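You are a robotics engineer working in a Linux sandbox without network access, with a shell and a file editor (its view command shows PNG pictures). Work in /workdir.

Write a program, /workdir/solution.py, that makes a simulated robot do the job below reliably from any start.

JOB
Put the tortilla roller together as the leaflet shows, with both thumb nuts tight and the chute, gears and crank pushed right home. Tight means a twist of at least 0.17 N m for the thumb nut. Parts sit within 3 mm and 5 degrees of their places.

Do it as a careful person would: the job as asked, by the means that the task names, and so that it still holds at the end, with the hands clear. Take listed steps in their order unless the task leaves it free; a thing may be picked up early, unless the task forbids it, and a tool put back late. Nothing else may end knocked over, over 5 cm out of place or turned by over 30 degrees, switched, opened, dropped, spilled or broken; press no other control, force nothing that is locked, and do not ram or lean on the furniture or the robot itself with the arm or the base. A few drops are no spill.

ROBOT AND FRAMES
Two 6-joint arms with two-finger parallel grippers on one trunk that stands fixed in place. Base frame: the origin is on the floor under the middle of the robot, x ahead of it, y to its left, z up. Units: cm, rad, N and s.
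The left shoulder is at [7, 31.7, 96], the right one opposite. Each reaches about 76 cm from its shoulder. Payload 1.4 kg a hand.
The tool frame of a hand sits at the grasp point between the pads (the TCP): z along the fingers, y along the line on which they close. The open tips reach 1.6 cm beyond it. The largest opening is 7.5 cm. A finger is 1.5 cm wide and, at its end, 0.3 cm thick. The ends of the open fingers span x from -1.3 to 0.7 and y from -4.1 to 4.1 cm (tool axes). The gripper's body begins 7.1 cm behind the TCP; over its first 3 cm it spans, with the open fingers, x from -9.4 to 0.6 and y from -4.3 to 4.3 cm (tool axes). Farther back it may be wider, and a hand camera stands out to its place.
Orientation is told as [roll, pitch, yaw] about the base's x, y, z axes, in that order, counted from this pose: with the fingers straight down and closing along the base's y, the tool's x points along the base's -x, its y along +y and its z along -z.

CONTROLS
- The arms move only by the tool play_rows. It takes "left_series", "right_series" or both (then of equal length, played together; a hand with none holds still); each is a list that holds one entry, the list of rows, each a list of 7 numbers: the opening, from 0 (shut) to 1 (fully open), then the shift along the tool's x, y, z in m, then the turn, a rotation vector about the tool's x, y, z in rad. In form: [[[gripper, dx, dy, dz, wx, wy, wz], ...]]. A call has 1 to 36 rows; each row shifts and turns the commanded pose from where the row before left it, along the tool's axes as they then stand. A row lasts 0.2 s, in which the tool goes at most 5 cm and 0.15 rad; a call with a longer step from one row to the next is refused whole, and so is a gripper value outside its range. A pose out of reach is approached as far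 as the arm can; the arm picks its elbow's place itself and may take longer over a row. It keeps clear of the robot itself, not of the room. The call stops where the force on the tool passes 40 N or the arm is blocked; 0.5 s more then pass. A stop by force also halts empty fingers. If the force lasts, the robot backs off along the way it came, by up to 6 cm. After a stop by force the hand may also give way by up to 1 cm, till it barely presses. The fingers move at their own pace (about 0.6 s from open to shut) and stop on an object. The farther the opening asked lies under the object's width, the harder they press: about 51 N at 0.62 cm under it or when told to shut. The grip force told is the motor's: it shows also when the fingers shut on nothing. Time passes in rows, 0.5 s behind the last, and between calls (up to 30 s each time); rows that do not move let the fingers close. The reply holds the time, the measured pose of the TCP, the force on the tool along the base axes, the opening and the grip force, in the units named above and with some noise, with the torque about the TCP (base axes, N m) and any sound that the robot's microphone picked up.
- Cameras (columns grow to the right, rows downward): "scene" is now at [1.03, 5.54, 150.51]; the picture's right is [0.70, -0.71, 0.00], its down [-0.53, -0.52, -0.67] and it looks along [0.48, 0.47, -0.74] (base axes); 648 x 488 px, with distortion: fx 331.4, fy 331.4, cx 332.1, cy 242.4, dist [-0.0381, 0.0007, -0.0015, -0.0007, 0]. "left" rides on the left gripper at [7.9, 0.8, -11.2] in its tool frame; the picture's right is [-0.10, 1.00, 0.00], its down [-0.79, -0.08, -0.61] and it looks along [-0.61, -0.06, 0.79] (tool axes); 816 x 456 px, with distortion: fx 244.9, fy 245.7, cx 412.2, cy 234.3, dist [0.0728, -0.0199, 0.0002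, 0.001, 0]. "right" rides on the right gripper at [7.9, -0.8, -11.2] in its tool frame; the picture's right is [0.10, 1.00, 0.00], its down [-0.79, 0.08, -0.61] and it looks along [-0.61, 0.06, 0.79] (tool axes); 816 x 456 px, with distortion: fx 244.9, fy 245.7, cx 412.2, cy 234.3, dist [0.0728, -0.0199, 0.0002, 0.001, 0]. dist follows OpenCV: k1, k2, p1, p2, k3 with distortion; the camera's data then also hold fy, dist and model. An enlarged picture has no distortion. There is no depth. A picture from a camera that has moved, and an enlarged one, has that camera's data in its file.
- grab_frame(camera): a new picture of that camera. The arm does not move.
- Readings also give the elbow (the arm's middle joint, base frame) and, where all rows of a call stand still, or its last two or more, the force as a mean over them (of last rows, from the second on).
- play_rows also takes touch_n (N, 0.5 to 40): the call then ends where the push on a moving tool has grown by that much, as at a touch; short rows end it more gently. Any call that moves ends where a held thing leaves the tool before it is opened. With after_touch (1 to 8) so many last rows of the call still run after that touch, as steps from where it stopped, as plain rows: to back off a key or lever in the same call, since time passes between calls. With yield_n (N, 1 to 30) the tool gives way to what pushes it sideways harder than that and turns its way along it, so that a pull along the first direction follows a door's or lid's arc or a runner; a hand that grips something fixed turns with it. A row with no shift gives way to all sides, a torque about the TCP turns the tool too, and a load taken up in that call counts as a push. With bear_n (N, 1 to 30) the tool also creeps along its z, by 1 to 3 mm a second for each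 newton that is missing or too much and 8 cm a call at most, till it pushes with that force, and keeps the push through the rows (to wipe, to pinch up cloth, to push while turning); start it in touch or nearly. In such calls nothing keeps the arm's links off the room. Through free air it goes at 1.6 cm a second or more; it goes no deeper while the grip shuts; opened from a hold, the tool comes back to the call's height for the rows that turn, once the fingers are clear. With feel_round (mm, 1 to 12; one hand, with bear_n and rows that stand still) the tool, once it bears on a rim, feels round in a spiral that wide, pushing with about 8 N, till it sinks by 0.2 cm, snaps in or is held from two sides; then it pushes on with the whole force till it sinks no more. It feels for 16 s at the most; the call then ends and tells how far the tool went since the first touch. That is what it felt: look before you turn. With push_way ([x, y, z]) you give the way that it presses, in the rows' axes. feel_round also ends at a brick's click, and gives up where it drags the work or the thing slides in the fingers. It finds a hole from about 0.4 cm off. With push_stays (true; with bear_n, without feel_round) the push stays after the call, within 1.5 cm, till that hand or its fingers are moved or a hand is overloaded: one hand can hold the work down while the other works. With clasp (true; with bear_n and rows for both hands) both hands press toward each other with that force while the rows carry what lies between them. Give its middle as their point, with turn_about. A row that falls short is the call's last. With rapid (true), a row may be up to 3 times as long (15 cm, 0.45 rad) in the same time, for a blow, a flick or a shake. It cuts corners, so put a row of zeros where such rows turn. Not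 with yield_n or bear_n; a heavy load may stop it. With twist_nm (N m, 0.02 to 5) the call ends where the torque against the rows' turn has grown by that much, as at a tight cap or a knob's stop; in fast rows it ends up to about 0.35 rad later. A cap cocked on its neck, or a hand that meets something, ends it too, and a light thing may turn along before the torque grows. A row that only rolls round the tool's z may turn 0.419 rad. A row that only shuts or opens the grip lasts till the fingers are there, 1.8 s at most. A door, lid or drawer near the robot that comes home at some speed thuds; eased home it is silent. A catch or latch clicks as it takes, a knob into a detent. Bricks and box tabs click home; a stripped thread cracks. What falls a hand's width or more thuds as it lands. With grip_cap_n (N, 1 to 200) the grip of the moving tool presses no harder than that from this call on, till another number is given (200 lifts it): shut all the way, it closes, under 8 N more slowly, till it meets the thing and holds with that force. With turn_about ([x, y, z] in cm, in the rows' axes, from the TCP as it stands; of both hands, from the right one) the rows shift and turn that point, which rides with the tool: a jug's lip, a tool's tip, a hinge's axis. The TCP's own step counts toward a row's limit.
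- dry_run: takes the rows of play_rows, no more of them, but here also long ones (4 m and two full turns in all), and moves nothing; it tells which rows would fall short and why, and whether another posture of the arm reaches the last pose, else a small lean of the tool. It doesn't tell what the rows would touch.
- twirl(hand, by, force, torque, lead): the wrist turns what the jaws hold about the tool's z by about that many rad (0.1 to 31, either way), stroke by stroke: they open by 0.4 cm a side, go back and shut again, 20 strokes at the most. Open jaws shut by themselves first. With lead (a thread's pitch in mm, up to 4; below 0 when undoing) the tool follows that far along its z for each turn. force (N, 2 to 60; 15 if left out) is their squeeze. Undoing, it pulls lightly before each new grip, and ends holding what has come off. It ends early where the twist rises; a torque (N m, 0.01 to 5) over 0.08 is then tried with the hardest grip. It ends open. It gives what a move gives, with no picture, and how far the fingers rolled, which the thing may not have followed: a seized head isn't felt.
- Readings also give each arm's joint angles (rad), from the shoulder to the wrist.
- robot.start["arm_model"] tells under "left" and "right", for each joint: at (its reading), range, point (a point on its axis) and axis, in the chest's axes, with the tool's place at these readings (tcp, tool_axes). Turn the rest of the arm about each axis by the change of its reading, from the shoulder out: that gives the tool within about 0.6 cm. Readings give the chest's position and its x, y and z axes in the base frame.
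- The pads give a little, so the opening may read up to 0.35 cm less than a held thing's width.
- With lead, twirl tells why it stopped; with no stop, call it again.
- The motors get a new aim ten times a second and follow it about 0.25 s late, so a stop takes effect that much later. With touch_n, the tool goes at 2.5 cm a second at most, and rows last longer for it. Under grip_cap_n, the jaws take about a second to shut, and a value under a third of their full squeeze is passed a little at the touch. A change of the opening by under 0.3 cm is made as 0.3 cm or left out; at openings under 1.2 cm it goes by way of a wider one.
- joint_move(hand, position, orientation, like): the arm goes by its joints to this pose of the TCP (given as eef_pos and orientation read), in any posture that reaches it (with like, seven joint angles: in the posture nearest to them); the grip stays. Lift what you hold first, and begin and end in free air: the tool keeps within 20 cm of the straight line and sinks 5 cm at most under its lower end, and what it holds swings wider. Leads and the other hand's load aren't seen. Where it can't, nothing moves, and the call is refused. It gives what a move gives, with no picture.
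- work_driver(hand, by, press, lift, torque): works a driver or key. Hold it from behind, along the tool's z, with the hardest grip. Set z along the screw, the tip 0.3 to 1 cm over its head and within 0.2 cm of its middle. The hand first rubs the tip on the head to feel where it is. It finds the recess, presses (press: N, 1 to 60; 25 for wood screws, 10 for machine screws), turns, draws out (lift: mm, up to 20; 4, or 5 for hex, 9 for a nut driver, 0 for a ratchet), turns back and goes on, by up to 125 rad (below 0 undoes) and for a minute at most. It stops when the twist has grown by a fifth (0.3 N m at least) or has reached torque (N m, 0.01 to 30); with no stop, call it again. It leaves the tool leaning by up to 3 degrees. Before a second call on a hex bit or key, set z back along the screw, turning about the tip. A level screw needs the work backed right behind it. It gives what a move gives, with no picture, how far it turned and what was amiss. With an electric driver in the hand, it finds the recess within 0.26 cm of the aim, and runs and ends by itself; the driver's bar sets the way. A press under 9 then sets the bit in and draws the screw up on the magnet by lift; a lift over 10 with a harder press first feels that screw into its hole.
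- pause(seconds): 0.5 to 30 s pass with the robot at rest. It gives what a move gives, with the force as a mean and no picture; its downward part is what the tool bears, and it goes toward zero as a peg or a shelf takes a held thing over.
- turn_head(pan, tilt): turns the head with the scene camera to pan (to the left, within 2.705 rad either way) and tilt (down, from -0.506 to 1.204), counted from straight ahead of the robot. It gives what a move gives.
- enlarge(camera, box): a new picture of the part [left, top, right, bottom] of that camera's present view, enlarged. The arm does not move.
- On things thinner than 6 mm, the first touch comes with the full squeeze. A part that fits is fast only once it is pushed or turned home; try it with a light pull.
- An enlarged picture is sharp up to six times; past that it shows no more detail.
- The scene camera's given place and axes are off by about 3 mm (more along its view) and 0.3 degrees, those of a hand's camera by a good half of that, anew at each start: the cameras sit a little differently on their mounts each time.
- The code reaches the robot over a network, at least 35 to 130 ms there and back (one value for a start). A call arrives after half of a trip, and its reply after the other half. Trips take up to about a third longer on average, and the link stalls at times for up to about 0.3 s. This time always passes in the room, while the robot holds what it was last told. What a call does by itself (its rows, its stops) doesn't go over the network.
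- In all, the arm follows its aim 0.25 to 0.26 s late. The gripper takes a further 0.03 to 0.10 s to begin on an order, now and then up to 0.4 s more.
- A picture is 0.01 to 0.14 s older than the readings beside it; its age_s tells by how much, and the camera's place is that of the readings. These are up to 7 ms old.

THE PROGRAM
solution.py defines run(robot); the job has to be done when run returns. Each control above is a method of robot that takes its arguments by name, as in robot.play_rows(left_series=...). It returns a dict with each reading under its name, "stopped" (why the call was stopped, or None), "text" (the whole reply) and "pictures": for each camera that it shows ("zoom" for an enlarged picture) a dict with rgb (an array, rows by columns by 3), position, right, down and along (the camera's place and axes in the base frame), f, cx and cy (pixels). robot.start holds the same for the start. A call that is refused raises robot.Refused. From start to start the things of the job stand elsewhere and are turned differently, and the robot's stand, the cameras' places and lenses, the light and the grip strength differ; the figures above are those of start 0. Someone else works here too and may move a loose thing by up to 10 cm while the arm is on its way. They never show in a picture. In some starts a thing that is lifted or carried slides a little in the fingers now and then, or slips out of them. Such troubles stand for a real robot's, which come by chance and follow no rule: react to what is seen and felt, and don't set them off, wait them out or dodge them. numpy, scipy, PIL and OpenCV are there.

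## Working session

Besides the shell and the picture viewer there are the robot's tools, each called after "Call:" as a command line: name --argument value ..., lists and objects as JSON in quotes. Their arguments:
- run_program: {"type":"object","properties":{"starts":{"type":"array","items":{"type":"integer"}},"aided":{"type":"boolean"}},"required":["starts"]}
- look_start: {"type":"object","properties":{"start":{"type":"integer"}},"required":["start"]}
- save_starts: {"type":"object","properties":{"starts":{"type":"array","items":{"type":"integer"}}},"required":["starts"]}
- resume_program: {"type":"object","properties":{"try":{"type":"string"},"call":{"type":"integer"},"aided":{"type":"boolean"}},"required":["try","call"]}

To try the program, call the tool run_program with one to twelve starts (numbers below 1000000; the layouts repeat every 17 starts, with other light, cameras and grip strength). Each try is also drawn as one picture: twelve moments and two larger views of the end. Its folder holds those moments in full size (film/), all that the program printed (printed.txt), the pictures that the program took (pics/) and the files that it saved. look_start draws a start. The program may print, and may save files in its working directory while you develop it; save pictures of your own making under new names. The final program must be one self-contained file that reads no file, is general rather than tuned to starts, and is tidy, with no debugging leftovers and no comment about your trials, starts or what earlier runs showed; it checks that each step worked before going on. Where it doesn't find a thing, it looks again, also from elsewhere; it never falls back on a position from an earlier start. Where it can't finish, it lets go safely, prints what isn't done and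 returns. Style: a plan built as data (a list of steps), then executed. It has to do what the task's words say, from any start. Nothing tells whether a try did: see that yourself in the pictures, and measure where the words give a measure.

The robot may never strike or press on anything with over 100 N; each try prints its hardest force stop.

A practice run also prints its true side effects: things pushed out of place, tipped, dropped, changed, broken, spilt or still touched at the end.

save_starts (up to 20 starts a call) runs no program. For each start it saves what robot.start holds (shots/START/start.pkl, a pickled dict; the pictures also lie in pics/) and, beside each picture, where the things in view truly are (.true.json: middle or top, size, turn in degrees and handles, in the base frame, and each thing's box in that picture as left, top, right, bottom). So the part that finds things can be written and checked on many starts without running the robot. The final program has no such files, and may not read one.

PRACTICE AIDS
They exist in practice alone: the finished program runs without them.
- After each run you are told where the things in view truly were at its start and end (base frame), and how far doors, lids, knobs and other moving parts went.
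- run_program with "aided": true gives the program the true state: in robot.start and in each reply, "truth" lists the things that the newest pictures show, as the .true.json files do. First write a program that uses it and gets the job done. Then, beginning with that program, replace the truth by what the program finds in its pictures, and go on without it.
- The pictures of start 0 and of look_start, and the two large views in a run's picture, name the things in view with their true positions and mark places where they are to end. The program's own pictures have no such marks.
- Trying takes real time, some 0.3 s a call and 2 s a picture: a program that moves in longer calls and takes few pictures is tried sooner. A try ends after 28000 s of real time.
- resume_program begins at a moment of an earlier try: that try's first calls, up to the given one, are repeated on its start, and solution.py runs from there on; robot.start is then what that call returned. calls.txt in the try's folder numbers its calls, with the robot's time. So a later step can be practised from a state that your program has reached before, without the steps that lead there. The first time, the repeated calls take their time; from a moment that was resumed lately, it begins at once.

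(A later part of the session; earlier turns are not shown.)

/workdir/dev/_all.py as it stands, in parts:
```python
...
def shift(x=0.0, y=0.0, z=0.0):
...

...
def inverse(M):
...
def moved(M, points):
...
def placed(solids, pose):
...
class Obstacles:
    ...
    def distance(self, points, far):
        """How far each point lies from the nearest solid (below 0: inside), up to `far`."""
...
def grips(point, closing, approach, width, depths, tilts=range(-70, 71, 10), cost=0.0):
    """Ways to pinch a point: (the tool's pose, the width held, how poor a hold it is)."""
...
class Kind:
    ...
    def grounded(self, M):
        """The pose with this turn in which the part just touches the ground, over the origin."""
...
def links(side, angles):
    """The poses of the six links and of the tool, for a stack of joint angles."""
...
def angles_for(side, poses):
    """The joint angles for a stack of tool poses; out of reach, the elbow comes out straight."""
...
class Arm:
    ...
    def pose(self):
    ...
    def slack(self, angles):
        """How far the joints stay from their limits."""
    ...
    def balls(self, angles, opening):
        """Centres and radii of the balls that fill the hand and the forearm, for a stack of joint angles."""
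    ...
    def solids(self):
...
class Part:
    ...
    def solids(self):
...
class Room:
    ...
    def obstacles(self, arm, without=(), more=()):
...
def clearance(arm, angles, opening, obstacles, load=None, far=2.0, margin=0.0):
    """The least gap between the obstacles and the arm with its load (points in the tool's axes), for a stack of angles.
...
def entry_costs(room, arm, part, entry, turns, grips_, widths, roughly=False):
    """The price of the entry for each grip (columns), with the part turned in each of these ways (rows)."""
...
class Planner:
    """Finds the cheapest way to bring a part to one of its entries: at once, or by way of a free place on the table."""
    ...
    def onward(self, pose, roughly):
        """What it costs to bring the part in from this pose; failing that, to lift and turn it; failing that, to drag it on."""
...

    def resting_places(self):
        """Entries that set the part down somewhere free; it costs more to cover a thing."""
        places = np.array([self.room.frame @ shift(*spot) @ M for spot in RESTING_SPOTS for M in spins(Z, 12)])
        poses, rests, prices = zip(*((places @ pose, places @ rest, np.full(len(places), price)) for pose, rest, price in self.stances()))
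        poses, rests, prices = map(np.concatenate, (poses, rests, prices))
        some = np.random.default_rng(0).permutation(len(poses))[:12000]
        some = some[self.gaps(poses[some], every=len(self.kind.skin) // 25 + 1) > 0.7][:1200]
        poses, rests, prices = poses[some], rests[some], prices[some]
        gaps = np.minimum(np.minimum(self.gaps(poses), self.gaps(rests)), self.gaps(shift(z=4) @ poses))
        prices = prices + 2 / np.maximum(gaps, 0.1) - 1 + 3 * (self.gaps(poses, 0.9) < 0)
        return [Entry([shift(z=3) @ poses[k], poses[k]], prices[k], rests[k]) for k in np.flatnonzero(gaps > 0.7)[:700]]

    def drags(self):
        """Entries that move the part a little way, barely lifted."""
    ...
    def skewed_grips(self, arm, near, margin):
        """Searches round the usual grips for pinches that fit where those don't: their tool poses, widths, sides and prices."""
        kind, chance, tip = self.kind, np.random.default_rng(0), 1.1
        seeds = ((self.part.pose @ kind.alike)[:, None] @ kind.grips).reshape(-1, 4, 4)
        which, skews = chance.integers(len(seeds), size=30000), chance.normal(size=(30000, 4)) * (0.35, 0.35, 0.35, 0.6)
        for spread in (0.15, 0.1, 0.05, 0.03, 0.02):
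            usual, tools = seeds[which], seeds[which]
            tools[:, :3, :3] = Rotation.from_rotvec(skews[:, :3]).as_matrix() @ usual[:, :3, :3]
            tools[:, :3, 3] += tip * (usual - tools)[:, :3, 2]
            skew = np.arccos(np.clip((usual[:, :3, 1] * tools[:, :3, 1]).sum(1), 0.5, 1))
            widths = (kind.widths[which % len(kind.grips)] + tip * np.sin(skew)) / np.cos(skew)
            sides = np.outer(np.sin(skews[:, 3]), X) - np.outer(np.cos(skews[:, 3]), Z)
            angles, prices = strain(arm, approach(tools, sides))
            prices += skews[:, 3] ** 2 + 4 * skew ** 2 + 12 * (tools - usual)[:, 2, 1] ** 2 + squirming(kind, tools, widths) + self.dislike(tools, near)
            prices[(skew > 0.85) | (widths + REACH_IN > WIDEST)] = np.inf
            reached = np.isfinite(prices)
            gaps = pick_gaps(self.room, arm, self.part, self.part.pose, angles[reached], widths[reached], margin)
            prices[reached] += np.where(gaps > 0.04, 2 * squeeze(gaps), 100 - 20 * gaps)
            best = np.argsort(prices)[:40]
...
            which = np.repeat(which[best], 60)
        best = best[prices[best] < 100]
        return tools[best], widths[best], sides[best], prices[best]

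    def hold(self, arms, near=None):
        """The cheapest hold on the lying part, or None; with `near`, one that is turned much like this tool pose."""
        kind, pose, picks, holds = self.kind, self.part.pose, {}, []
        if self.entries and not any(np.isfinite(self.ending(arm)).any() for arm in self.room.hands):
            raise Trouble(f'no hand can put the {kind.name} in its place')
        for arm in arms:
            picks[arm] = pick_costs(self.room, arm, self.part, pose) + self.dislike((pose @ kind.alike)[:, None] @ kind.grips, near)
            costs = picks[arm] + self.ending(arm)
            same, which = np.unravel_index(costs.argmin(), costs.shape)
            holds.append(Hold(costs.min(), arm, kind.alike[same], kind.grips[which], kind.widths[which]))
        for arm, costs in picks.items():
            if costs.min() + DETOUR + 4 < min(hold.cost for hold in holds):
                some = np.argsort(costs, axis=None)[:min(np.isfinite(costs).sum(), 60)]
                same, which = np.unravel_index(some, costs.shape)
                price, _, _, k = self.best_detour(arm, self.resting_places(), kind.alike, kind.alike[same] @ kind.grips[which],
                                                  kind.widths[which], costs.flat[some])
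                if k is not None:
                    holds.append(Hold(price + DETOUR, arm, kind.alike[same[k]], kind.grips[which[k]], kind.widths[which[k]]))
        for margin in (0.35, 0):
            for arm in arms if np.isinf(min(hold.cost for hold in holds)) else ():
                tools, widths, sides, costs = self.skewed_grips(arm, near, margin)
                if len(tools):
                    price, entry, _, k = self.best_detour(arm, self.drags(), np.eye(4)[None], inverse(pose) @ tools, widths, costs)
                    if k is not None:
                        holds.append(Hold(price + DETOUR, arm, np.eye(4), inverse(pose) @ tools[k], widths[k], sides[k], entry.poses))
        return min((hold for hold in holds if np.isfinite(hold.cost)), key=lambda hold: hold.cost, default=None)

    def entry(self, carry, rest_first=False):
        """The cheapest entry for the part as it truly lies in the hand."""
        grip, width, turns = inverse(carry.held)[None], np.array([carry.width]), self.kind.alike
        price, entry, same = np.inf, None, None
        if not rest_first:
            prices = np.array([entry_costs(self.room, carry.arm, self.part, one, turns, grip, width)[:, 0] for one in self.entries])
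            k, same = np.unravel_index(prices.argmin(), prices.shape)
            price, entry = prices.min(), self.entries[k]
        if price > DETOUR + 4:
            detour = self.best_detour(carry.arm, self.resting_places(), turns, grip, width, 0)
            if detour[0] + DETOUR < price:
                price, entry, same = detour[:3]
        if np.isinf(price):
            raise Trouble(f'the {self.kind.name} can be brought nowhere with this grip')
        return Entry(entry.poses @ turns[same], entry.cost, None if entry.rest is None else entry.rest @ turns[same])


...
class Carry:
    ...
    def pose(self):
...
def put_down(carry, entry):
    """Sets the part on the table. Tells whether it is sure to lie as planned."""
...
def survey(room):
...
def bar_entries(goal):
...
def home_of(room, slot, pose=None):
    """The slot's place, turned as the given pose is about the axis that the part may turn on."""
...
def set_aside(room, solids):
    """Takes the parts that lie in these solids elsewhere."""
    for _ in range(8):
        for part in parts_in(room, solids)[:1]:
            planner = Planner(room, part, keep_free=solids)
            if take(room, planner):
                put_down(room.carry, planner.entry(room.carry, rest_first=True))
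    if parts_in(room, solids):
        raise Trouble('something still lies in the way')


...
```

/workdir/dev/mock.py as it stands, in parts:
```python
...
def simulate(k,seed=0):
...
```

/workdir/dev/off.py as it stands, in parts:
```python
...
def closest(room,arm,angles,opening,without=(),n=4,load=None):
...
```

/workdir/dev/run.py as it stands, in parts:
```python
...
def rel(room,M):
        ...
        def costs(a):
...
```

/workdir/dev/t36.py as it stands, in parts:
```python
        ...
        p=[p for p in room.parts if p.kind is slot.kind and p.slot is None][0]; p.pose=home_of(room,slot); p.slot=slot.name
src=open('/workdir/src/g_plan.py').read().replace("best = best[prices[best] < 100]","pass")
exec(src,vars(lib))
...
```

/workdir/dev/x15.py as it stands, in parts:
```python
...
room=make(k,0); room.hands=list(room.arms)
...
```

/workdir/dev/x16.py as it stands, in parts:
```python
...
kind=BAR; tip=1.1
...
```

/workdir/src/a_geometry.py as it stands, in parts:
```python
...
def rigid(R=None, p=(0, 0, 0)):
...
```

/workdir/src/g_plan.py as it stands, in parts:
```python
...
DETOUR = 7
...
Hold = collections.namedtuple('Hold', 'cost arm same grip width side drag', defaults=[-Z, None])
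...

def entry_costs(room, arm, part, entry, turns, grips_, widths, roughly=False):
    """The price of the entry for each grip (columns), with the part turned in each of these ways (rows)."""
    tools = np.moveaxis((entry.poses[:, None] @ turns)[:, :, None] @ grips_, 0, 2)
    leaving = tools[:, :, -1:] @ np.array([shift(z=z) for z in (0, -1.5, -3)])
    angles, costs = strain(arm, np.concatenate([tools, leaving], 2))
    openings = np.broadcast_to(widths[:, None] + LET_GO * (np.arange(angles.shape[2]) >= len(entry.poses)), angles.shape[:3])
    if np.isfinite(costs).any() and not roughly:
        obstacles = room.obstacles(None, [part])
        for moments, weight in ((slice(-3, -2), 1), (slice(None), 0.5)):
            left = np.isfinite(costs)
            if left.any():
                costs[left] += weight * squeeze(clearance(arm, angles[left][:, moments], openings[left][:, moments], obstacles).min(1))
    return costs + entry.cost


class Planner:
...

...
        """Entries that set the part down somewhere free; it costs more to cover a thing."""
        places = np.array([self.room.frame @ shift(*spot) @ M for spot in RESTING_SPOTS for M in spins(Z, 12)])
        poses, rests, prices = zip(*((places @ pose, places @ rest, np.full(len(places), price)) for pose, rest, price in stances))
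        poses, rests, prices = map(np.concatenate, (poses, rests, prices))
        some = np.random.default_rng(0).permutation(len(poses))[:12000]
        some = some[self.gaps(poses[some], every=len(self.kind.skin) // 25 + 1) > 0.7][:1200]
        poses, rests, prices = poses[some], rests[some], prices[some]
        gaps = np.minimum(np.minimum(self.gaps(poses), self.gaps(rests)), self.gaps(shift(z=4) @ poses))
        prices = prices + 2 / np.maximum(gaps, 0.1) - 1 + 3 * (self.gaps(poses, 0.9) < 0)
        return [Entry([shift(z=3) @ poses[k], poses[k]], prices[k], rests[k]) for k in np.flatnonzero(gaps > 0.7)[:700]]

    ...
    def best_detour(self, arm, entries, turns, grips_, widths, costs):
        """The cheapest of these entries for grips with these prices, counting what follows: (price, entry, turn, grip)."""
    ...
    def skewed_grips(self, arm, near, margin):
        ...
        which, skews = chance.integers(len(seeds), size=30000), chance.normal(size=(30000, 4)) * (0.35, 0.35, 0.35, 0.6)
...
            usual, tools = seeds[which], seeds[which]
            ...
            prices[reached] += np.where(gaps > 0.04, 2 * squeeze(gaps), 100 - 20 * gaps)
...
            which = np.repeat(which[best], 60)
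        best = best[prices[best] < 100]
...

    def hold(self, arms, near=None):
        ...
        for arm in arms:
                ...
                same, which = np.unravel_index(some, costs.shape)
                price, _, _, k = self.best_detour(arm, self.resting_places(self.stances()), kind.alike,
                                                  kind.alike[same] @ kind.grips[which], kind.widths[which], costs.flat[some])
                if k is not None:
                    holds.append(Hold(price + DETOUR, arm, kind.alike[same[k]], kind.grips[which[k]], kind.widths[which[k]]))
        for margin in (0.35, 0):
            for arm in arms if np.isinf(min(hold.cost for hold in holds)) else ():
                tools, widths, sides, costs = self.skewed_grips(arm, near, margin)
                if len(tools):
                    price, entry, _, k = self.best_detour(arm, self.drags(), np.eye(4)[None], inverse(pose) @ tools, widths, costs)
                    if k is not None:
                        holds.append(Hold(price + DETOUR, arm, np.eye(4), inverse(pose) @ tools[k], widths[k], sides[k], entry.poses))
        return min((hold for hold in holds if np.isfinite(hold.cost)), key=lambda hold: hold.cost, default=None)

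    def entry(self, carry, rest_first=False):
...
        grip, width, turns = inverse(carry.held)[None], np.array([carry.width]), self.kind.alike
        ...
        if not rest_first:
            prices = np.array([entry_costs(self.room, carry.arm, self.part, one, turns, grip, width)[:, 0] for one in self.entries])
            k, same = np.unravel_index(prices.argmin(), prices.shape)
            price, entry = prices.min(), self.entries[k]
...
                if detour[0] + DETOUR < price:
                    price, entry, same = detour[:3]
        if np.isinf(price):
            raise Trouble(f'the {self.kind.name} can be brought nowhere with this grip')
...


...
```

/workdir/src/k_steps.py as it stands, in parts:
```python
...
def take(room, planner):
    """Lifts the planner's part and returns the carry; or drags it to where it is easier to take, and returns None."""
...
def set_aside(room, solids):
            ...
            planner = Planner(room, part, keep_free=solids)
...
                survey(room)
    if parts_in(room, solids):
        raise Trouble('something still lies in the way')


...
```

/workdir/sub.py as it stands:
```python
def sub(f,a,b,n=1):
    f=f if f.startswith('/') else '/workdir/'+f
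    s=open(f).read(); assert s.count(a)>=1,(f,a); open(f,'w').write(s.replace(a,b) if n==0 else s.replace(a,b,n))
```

```bash
cd /workdir; python - <<'E'
from sub import sub
sub('src/g_plan.py',"for spread in (0.15, 0.1, 0.05, 0.03, 0.02):","for spread in (0.2, 0.15, 0.1, 0.1, 0.05, 0.05, 0.03, 0.02, 0.02, 0.01):")
sub('src/g_plan.py','''            best = np.argsort(prices)[:40]
            skews = np.repeat(skews[best], 60, axis=0) + chance.normal(size=(2400, 4)) * spread
''','''            order = np.argsort(prices)
            best = order[np.sort(np.unique(which[order], return_index=True)[1])][:40]
            skews = (skews[best, None] + chance.normal(size=(len(best), 60, 4)) * spread * (np.arange(60) > 0)[:, None]).reshape(-1, 4)
''')
sub('src/g_plan.py','''    def resting_places(self):
        """Entries that set the part down somewhere free; it costs more to cover a thing."""''','''    def resting_places(self, stances):
        """Entries that set the part down somewhere free; it costs more to cover a thing."""''')
sub('src/g_plan.py',"for pose, rest, price in self.stances()))","for pose, rest, price in stances))")
sub('src/g_plan.py',"self.best_detour(arm, self.resting_places(), kind.alike, kind.alike[same] @ kind.grips[which],\n                                                  kind.widths[which], costs.flat[some])","self.best_detour(arm, self.resting_places(self.stances()), kind.alike,\n                                                  kind.alike[same] @ kind.grips[which], kind.widths[which], costs.flat[some])")
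sub('src/g_plan.py','''        """The cheapest entry for the part as it truly lies in the hand."""''','''        """The cheapest entry for the part as it truly lies in the hand; failing all, one that sets it down as it hangs."""''')
sub('src/g_plan.py','''        if price > DETOUR + 4:
            detour = self.best_detour(carry.arm, self.resting_places(), turns, grip, width, 0)
            if detour[0] + DETOUR < price:
                price, entry, same = detour[:3]
''','''        hanging = [(self.kind.grounded(rigid(carry.pose[:3, :3], np.zeros(3))), self.kind.rests[0], 0)]
        for stances, dear in ((self.stances(), DETOUR + 4), (hanging, np.inf)):
            if price >= dear:
                detour = self.best_detour(carry.arm, self.resting_places(stances), turns, grip, width, 0)
                if detour[0] + DETOUR < price:
                    price, entry, same = detour[:3]
''')
sub('src/k_steps.py','''            if take(room, planner):
                put_down(room.carry, planner.entry(room.carry, rest_first=True))
''','''            if take(room, planner) and not put_down(room.carry, planner.entry(room.carry, rest_first=True)):
                survey(room)
''')
E
grep -n "def rigid" -A6 src/a_geometry.py
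cd dev; OMP_NUM_THREADS=1 python x15.py 1 & OMP_NUM_THREADS=1 python x15.py 14 > /tmp/o14; wait; cat /tmp/o14
```

```text
17:def rigid(R=None, p=(0, 0, 0)):
18-    M = np.eye(4)
19-    if R is not None:
20-        M[:3, :3] = R
21-    M[:3, 3] = p
22-    return M
23-
[ 0.84 13.95  0.01] [  0.    0.  -70.9]
[ -5.11 -18.36  -0.02] [  0.1   0.  -27.9]
0.35 left 0 5.3
0.35 right 0 1.7
0 left 2 3.7
   5.914325620796152 [-0.001 13.462  2.346] [ 0.688  0.411 -0.598] [-0.439  0.892  0.107] 2.005828989372171 [-0.845 -0.    -0.534] [-0.232  1.444  0.53   0.418  0.614  0.688] 0.06485982918460564
0 right 0 2.2
-0.3 left 8 4.4
   3.7108327204082943 [ 0.019 13.467  2.357] [ 0.69   0.413 -0.595] [-0.426  0.896  0.128] 2.0132754593421742 [-0.812 -0.    -0.584] [-0.233  1.426  0.57   0.39   0.615  0.708] 0.10504694108693935
-0.3 right 0 2.0
[ 7.6  11.46  0.12] [ -1.7   1.1 -61.6]
[ 14.74 -15.97  -0.03] [   0.     0.1 -121.6]
0.35 left 0 5.2
0.35 right 0 3.6
0 left 0 5.0
0 right 0 3.7
-0.3 left 0 7.0
-0.3 right 0 4.0
```

```bash
cd /workdir/dev; export OMP_NUM_THREADS=1; (python mock.py 0 1 12; python mock.py 1 1 13) > /tmp/a1 2>&1 & (python mock.py 0 14 15; python mock.py 1 14 15) > /tmp/a2 2>&1; wait; cat /tmp/a1 /tmp/a2
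```

```text
 1 ba:l23 > ch:r2 pl:l6 fo:l5 ba:l2 
      !!"put a bearing bar on the right wall": no hand can take the bar.
      
      !!"put a bearing bar on the right wall": no hand can take the bar.
      | 213s cpu 36 FAIL
12 nu:l24 > nu:l24 > ch:r12 > ch:l2 pl:l3 fo:l4 ba:l3 ba:l14~ ba:l6 > ba:l3 nu:l1 Tl145 nu:l1 Tl115 ge:l3 ge:l2 cr:r6 ho:r1 | 807s cpu 71 OK
 1 ba:l23 > ch:r2 pl:l6 fo:l5 ba:l2 
      !!"put a bearing bar on the right wall": no hand can take the bar.
      
      !!"put a bearing bar on the right wall": no hand can take the bar.
      | 214s cpu 33 FAIL
13 ba:l23 > ch:r2 pl:l18~ pl:l3 fo:l4 ba:l3 ba:r13~ ba:r3 nu:l1 Tl145 nu:r1 Tr155 ge:l3 ge:l2 cr:r6 ho:r1 | 786s cpu 58 OK
14 ch:r2 pl:l21 > pl:l1 fo:l4 ba:l3 ba:r83~ ba:r15~ ba:r6 nu:l1 Tl155 nu:l1 Tr125 ge:l3 ge:l3 cr:r5 ho:r1 | 782s cpu 51 OK
15 ba:l23 > ch:r11 > ch:l2 [route slow 7s] pl:l7 fo:l4 ba:l2 ba:l13~ ba:l4 > ba:l3 nu:l1 Tl155 nu:l1 Tr125 ge:l3 ge:l3 cr:r6 ho:r1 | 806s cpu 57 OK
14 ch:r2 pl:l21 > pl:l2 fo:l4 ba:l3 ba:r83~ ba:r15~ ba:r5 > ba:r3 > ba:r3 nu:l1 Tl155 nu:l1 Tr125 ge:l4 ge:l2 cr:r6 ho:r1 | 807s cpu 52 OK
15 ba:l23 > ch:r11 > ch:l2 [route slow 5s] pl:l6 fo:l4 ba:l2 ba:l13~ ba:l4 > ba:l3 nu:l1 Tl155 nu:l1 Tr125 ge:l2 ge:l4 cr:r6 ho:r1 | 804s cpu 47 OK
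```

```bash
cd /workdir; cat > dev/x17.py <<'E'
from mock import *
from off import closest
room=simulate(1,0)
bar=next(p for p in room.parts if p.kind is BAR and p.slot is None)
pl=Planner(room,bar,bar_entries(home_of(room,RIGHT_WALL))); arm=room.arms[0]
tools,w,s,c=pl.skewed_grips(arm,None,0); print(len(tools),c)
tools,w,s,c=pl.skewed_grips(arm,None,-.3); print(len(tools),c)
closest(room,arm,angles_for(1,tools[0]),w[0]+REACH_IN)
D=pl.drags(); print(len(D))
g=inverse(bar.pose)@tools
r=np.array([entry_costs(room,arm,bar,e,np.eye(4)[None],g,w).min() for e in D]); print(np.isfinite(r).sum())
for k in np.argsort(r)[:5]: print(r[k],rel(room,D[k].rest),pl.onward(D[k].rest,False))
E
cd dev; OMP_NUM_THREADS=1 python x17.py
```

```text
== find the frame (call 0, t=0, real 0)
== find the parts (call 0, t=0, real 0)
== learn where the hands truly are (call 0, t=0, real 0)
== clear the way for the chute (call 0, t=0, real 1)
 hold bar left cost=23.2 w=1.8 p=[ -5.4 -18.9   2.4] z=[ 0.23  0.44 -0.87] y=[-0.88  0.47  0.  ]
 hold bar left cost=23.1 w=1.8 p=[ -5.5 -19.    2.4] z=[ 0.23  0.44 -0.87] y=[-0.88  0.47  0.  ]
  grip 2.25
 entry final=False cost=0.7 p=[ 15.4 -19.3   2.4] z=[ 0.45  0.26 -0.85] y=[-0.5   0.87  0.  ]Traceback (most recent call last):
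  File "/workdir/dev/x17.py", line 3, in <module>
    room=simulate(1,0)
  File "/workdir/dev/mock.py", line 60, in simulate
    lib.work(room,Ref)
    ~~~~~~~~^^^^^^^^^^
  File "/workdir/dev/_all.py", line 2483, in work
    attempt(room, step, failed)
    ~~~~~~~^^^^^^^^^^^^^^^^^^^^
  File "/workdir/dev/full.py", line 24, in g
    r=f(*a,**k)
  File "/workdir/dev/_all.py", line 2472, in attempt
    step.action(room)
    ~~~~~~~~~~~^^^^^^
  File "/workdir/dev/_all.py", line 2232, in clear_the_way
    set_aside(room, way)
    ~~~~~~~~~^^^^^^^^^^^
  File "/workdir/dev/_all.py", line 2223, in set_aside
    if take(room, planner) and not put_down(room.carry, planner.entry(room.carry, rest_first=True)):
                                   ~~~~~~~~^^^^^^^^^^^^^^^^^^^^^^^^^^^^^^^^^^^^^^^^^^^^^^^^^^^^^^^^
  File "/workdir/dev/mock.py", line 38, in g
    def g(*a,**k): r=f(*a,**k); after(r,*a,**k); return r
                     ~^^^^^^^^
  File "/workdir/dev/_all.py", line 1736, in put_down
    carry.lead(entry.poses[-1], 12)
    ~~~~~~~~~~^^^^^^^^^^^^^^^^^^^^^
  File "/workdir/dev/full.py", line 25, in g
    if after: after(r,*a,**k)
              ~~~~~^^^^^^^^^^
  File "/workdir/dev/full.py", line 49, in <lambda>
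    wrap_fn(Carry,'lead',after=lambda r,c,*a: P(f'  led {R(c.pose)} f={c.arm.force}'))
                                                         ~^^^^^^^^
  File "/workdir/dev/full.py", line 33, in R
    def R(M): return rel(ROOM[0],M)
                     ~~~^^^^^^^^^^^
  File "/workdir/dev/run.py", line 33, in rel
    A=inverse(room.frame)@M; return f'{A[:3,3].round(2)} {(turn_of(A)/DEG).round(1)}'
              ^^^^^^^^^^
AttributeError: 'NoneType' object has no attribute 'frame'
```

```bash
cd /workdir; cat > dev/near.py <<'E'
from run import *
def closest(room,arm,angles,opening,without=(),n=4,load=None):
    c,r=arm.balls(angles,opening); out=[]
    if load is not None: c=moved(links(arm.side,angles)[-1],load); r=np.zeros(len(c))
    groups={'robot':ROBOT_SOLIDS,'worktop':placed(WORKTOP,room.frame),'frame':placed(FRAME_SOLIDS,room.frame),**{f'{p.kind.name}{i}':p.solids for i,p in enumerate(room.parts) if p.pose is not None and p not in without},**{o.name:o.solids() for o in room.arms if o is not arm}}
    for g,s in groups.items():
        d=Obstacles(s).distance(c,9.)-r; k=d.argmin(); out.append((round(float(d[k]),2),g,int(k),(HAND[k,:4].round(1).tolist() if k<len(HAND) and load is None else ''),moved(inverse(room.frame),c[k]).round(1).tolist()))
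    for o in sorted(out)[:n]: print('   ',o)
E
sed -i 's/from off import closest/from near import closest/' dev/x17.py dev/x16.py; cd dev; OMP_NUM_THREADS=1 python x17.py
```

```text
 1 ba:l23 > ch:r2 pl:l6 fo:l5 ba:l2 
      !!"put a bearing bar on the right wall": no hand can take the bar.
      
      !!"put a bearing bar on the right wall": no hand can take the bar.
      | 213s cpu 31 FAIL
1 [7.511]
11 [4.418 4.493 4.579 4.903 5.09  5.247 5.455 5.472 6.253 6.567 7.035]
    (-0.17, 'frame', 107, [2.0, 0.0, -12.6, 1.6], [-9.7, 7.7, 8.1])
    (-0.11, 'chute2', 98, [-0.6, -3.2, -8.3, 1.6], [-3.8, 7.3, 7.3])
    (0.13, 'worktop', 105, [8.5, 0.0, -12.2, 2.8], [-13.1, 6.4, 2.6])
    (0.53, 'bar5', 25, [0.3, 0.4, -0.4, 0.3], [-1.3, 15.0, 2.2])
193
0
inf [12.85 11.96  0.01] [   0.     0.1 -100.9] 67.94317076421152
inf [12.85 11.96  0.01] [  0.    0.  -85.9] 67.9431707642115
inf [12.85 11.96  0.01] [  0.    0.  -70.9] 67.94317076421152
inf [10.85 11.96  0.01] [   0.     0.1 -100.9] 68.33395416088527
inf [10.85 11.96  0.01] [  0.    0.  -85.9] 68.33395416088526
```

```bash
cd /workdir; python - <<'E'
from sub import sub
sub('src/g_plan.py','''                if len(tools):
                    price, entry, _, k = self.best_detour(arm, self.drags(), np.eye(4)[None], inverse(pose) @ tools, widths, costs)
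                    if k is not None:
                        holds.append(Hold(price + DETOUR, arm, np.eye(4), inverse(pose) @ tools[k], widths[k], sides[k], entry.poses))
''','''                if len(tools):
                    grips_ = inverse(pose) @ tools
                    price, entry, _, k = self.best_detour(arm, self.drags(), np.eye(4)[None], grips_, widths, costs)
                    holds.append(Hold(price + DETOUR, arm, np.eye(4), grips_[k], widths[k], sides[k], entry.poses) if entry else
                                 Hold(costs[0] + 20 * DETOUR, arm, np.eye(4), grips_[0], widths[0], sides[0]))
''')
E
cd dev; export OMP_NUM_THREADS=1; (python mock.py 0 1 1 | head -4) > /tmp/a1 2>&1 & (python mock.py 2 1 1| head -4) > /tmp/a2 2>&1; wait; cat /tmp/a1 /tmp/a2
```

```text
 1 ba:l23 > ch:r2 pl:l6 fo:l5 ba:l2 ba:l148 > ba:r3 > ba:r3 > ba:r3 nu:l1 Tl155 nu:l1 Tr125 ge:l2 ge:l3 cr:r6 ho:r1 | 784s cpu 42 OK
 1 ba:l23 > ch:r2 pl:l6 fo:l5 ba:l2 ba:l148 > ba:r3 > ba:r3 > ba:r3 nu:l1 Tl155 nu:l1 Tr125 ge:l2 ge:l3 cr:r6 ho:r1 | 784s cpu 40 OK
 1 ba:l23 > ch:r2 pl:l5 fo:l5 ba:l2 
      !!"put a bearing bar on the right wall": no hand can take the bar.
      
      !!"put a bearing bar on the right wall": no hand can take the bar.
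Traceback (most recent call last):
  File "/workdir/dev/mock.py", line 64, in <module>
    for k in map(int,sys.argv[2:]): simulate(k,seed)
                                    ~~~~~~~~^^^^^^^^
  File "/workdir/dev/mock.py", line 61, in simulate
    print(f'{k:2d}',*OUT,f'| {T[0]:.0f}s cpu {time.process_time()-t0:.0f}','OK' if all(is_done(room,s) for s in lib.PLAN) else 'FAIL',flush=True); return room
    ~~~~~^^^^^^^^^^^^^^^^^^^^^^^^^^^^^^^^^^^^^^^^^^^^^^^^^^^^^^^^^^^^^^^^^^^^^^^^^^^^^^^^^^^^^^^^^^^^^^^^^^^^^^^^^^^^^^^^^^^^^^^^^^^^^^^^^^^^^^^^
BrokenPipeError: [Errno 32] Broken pipe
Exception ignored on flushing sys.stdout:
BrokenPipeError: [Errno 32] Broken pipe
```

```bash
cd /workdir; cat > dev/x18.py <<'E'
from mock import *
from near import closest
_e=Planner.entry
def e(self,carry,rest_first=False):
    r=_e(self,carry,rest_first)
    if self.kind is BAR and self.entries and not rest_first:
        en=self.entries[0]
        for same in self.kind.alike:
            tools=en.poses@same@inverse(carry.held); tools=np.concatenate([tools,tools[-1]@np.array([shift(z=z) for z in (0,-1.5,-3)])])
            a=angles_for(carry.arm.side,tools); op=carry.width+LET_GO*(np.arange(len(a))>=len(en.poses))
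            print(r.rest is None,carry.arm.name,carry.arm.slack(a).round(2),clearance(carry.arm,a,op,self.room.obstacles(None,[self.part])).round(2),tools[-1,2,2].round(2),a[3])
    return r
Planner.entry=e
lib.PLAN[10:]=[]
simulate(1,0); simulate(11,0)
E
cd dev; OMP_NUM_THREADS=1 python x18.py
```

```text
True left [0.3  0.35 0.39 0.46 0.46 0.46 0.45] [1.83 1.14 0.92 0.17 0.16 1.   1.29] -0.94 [-0.29   0.921  0.922  0.966 -0.101 -0.276]
True left [-0.79 -0.79 -0.79 -0.79 -0.79 -0.79 -0.8 ] [ 1.73  1.07  0.69 -0.56 -0.36  0.38  0.96] -0.94 [-0.282  1.288  0.24   1.948  0.099  2.874]
False left [0.78 0.78 0.78 0.78 0.78 0.77 0.75] [ 1.06  0.07 -0.2  -0.88 -1.16 -0.38  0.95] -0.57 [-0.736  0.743  1.488  0.264 -0.772 -1.14 ]
False left [-0.77 -0.76 -0.75 -0.73 -0.73 -0.74 -0.76] [-2.11 -2.8  -2.92 -2.98 -2.98 -2.54 -2.13] -0.57 [-0.422  1.459  0.24   2.276  0.559  2.297]
False right [0.5  0.53 0.56 0.61 0.61 0.64 0.68] [1.85 1.22 0.88 0.03 0.03 0.66 0.92] -0.77 [0.617 0.91  1.046 0.589 0.385 0.506]
False right [-0.68 -0.68 -0.68 -0.68 -0.68 -0.69 -0.69] [2. 2. 2. 2. 2. 2. 2.] -0.77 [ 0.492  1.384  0.24   2.153 -0.314 -2.745]
False right [0.49 0.52 0.55 0.6  0.6  0.64 0.67] [1.77 1.15 0.84 0.02 0.02 0.58 0.87] -0.78 [0.612 0.912 1.039 0.599 0.365 0.497]
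False right [-0.68 -0.68 -0.68 -0.68 -0.68 -0.69 -0.69] [2. 2. 2. 2. 2. 2. 2.] -0.77 [ 0.496  1.383  0.24   2.145 -0.299 -2.745]
True right [0.45 0.49 0.52 0.57 0.57 0.61 0.64] [1.87 1.23 0.91 0.07 0.07 0.68 0.99] -0.78 [0.612 0.924 1.01  0.626 0.368 0.497]
True right [-0.68 -0.68 -0.68 -0.68 -0.68 -0.69 -0.69] [2. 2. 2. 2. 2. 2. 2.] -0.78 [ 0.495  1.38   0.24   2.14  -0.303 -2.747]
 1 ba:l23 > ch:r2 pl:l6 fo:l5 ba:l2 ba:l148 > ba:r3 > ba:r3 > ba:r3 | 290s cpu 30 OK
True left [0.82 0.86 0.89 0.94 0.94 0.92 0.89] [1.88 1.24 0.98 0.07 0.06 0.93 1.19] -0.86 [-0.313  0.695  1.367  0.575 -0.153 -0.267]
True left [-0.86 -0.86 -0.86 -0.86 -0.86 -0.86 -0.86] [ 1.79  0.96  0.24 -0.43 -0.43  0.    0.64] -0.86 [-0.271  1.324  0.24   2.09   0.134  2.913]
False right [0.53 0.56 0.59 0.63 0.63 0.66 0.7 ] [1.96 1.34 0.95 0.05 0.02 0.8  1.02] -0.76 [0.625 0.873 1.113 0.557 0.395 0.513]
False right [-0.68 -0.67 -0.67 -0.67 -0.67 -0.68 -0.69] [2. 2. 2. 2. 2. 2. 2.] -0.76 [ 0.499  1.383  0.24   2.159 -0.323 -2.738]
True right [0.56 0.59 0.61 0.66 0.66 0.69 0.72] [1.98 1.28 0.92 0.21 0.21 0.71 1.03] -0.76 [0.627 0.858 1.139 0.538 0.393 0.508]
True right [-0.69 -0.68 -0.68 -0.68 -0.68 -0.69 -0.69] [2. 2. 2. 2. 2. 2. 2.] -0.76 [ 0.498  1.383  0.24   2.167 -0.317 -2.745]
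11 ch:r12 > ch:l2 pl:l3 fo:l4 ba:l3 ba:r3 > ba:r3 | 247s cpu 8 OK
```

```bash
cd /workdir; python - <<'E'
from sub import sub
sub('src/g_plan.py',"def entry_costs(room, arm, part, entry, turns, grips_, widths, roughly=False):","def entry_costs(room, arm, part, entry, turns, grips_, widths, roughly=False, grace=0.0):")
sub('src/g_plan.py',"openings[left][:, moments], obstacles).min(1))","openings[left][:, moments], obstacles).min(1) + grace)")
sub('src/g_plan.py',"one, turns, grip, width)[:, 0] for one","one, turns, grip, width, grace=0.1)[:, 0] for one")
sub('src/g_plan.py',"for margin in (0.35, 0):","for margin in (0.35, 0, -0.3):")
E
echo '{"setbacks":2,"verb":0,"cap":2000}' > dev/opt.json
cd dev; export OMP_NUM_THREADS=1; (python mock.py 0 1 11) > /tmp/a1 2>&1 & (python mock.py 2 1 14) > /tmp/a2 2>&1; wait; cat /tmp/a1 /tmp/a2
```

```text
 1 ba:l23 > ch:r2 pl:l6 fo:l5 ba:l2 ba:l148 > ba:r3 nu:l1 Tl155 nu:l1 Tr125 ge:l2 ge:l3 cr:r6 ho:r1 | 753s cpu 37 OK
11 ch:r12 > ch:l2 pl:l3 fo:l4 ba:l3 ba:r3 nu:l1 Tl155 nu:r1 Tr125 ge:l2 ge:l3 cr:r7 ho:r1 | 724s cpu 16 OK
 1 ba:l23 > ch:r2 pl:l5 fo:l5 ba:l2 ba:l146 > ba:r3 nu:l1 Tl155 nu:l1 Tr125 ge:l3 ge:l3 cr:r5 ho:r1 | 757s cpu 65 OK
14 ch:r2 pl:l21 > pl:l2 fo:l4 ba:l2 ba:r82~ ba:r15~ ba:r5 nu:l1 Tl155 nu:l1 Tr125 ge:l3 ge:l3 cr:r5 ho:r1 | 778s cpu 41 OK
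```

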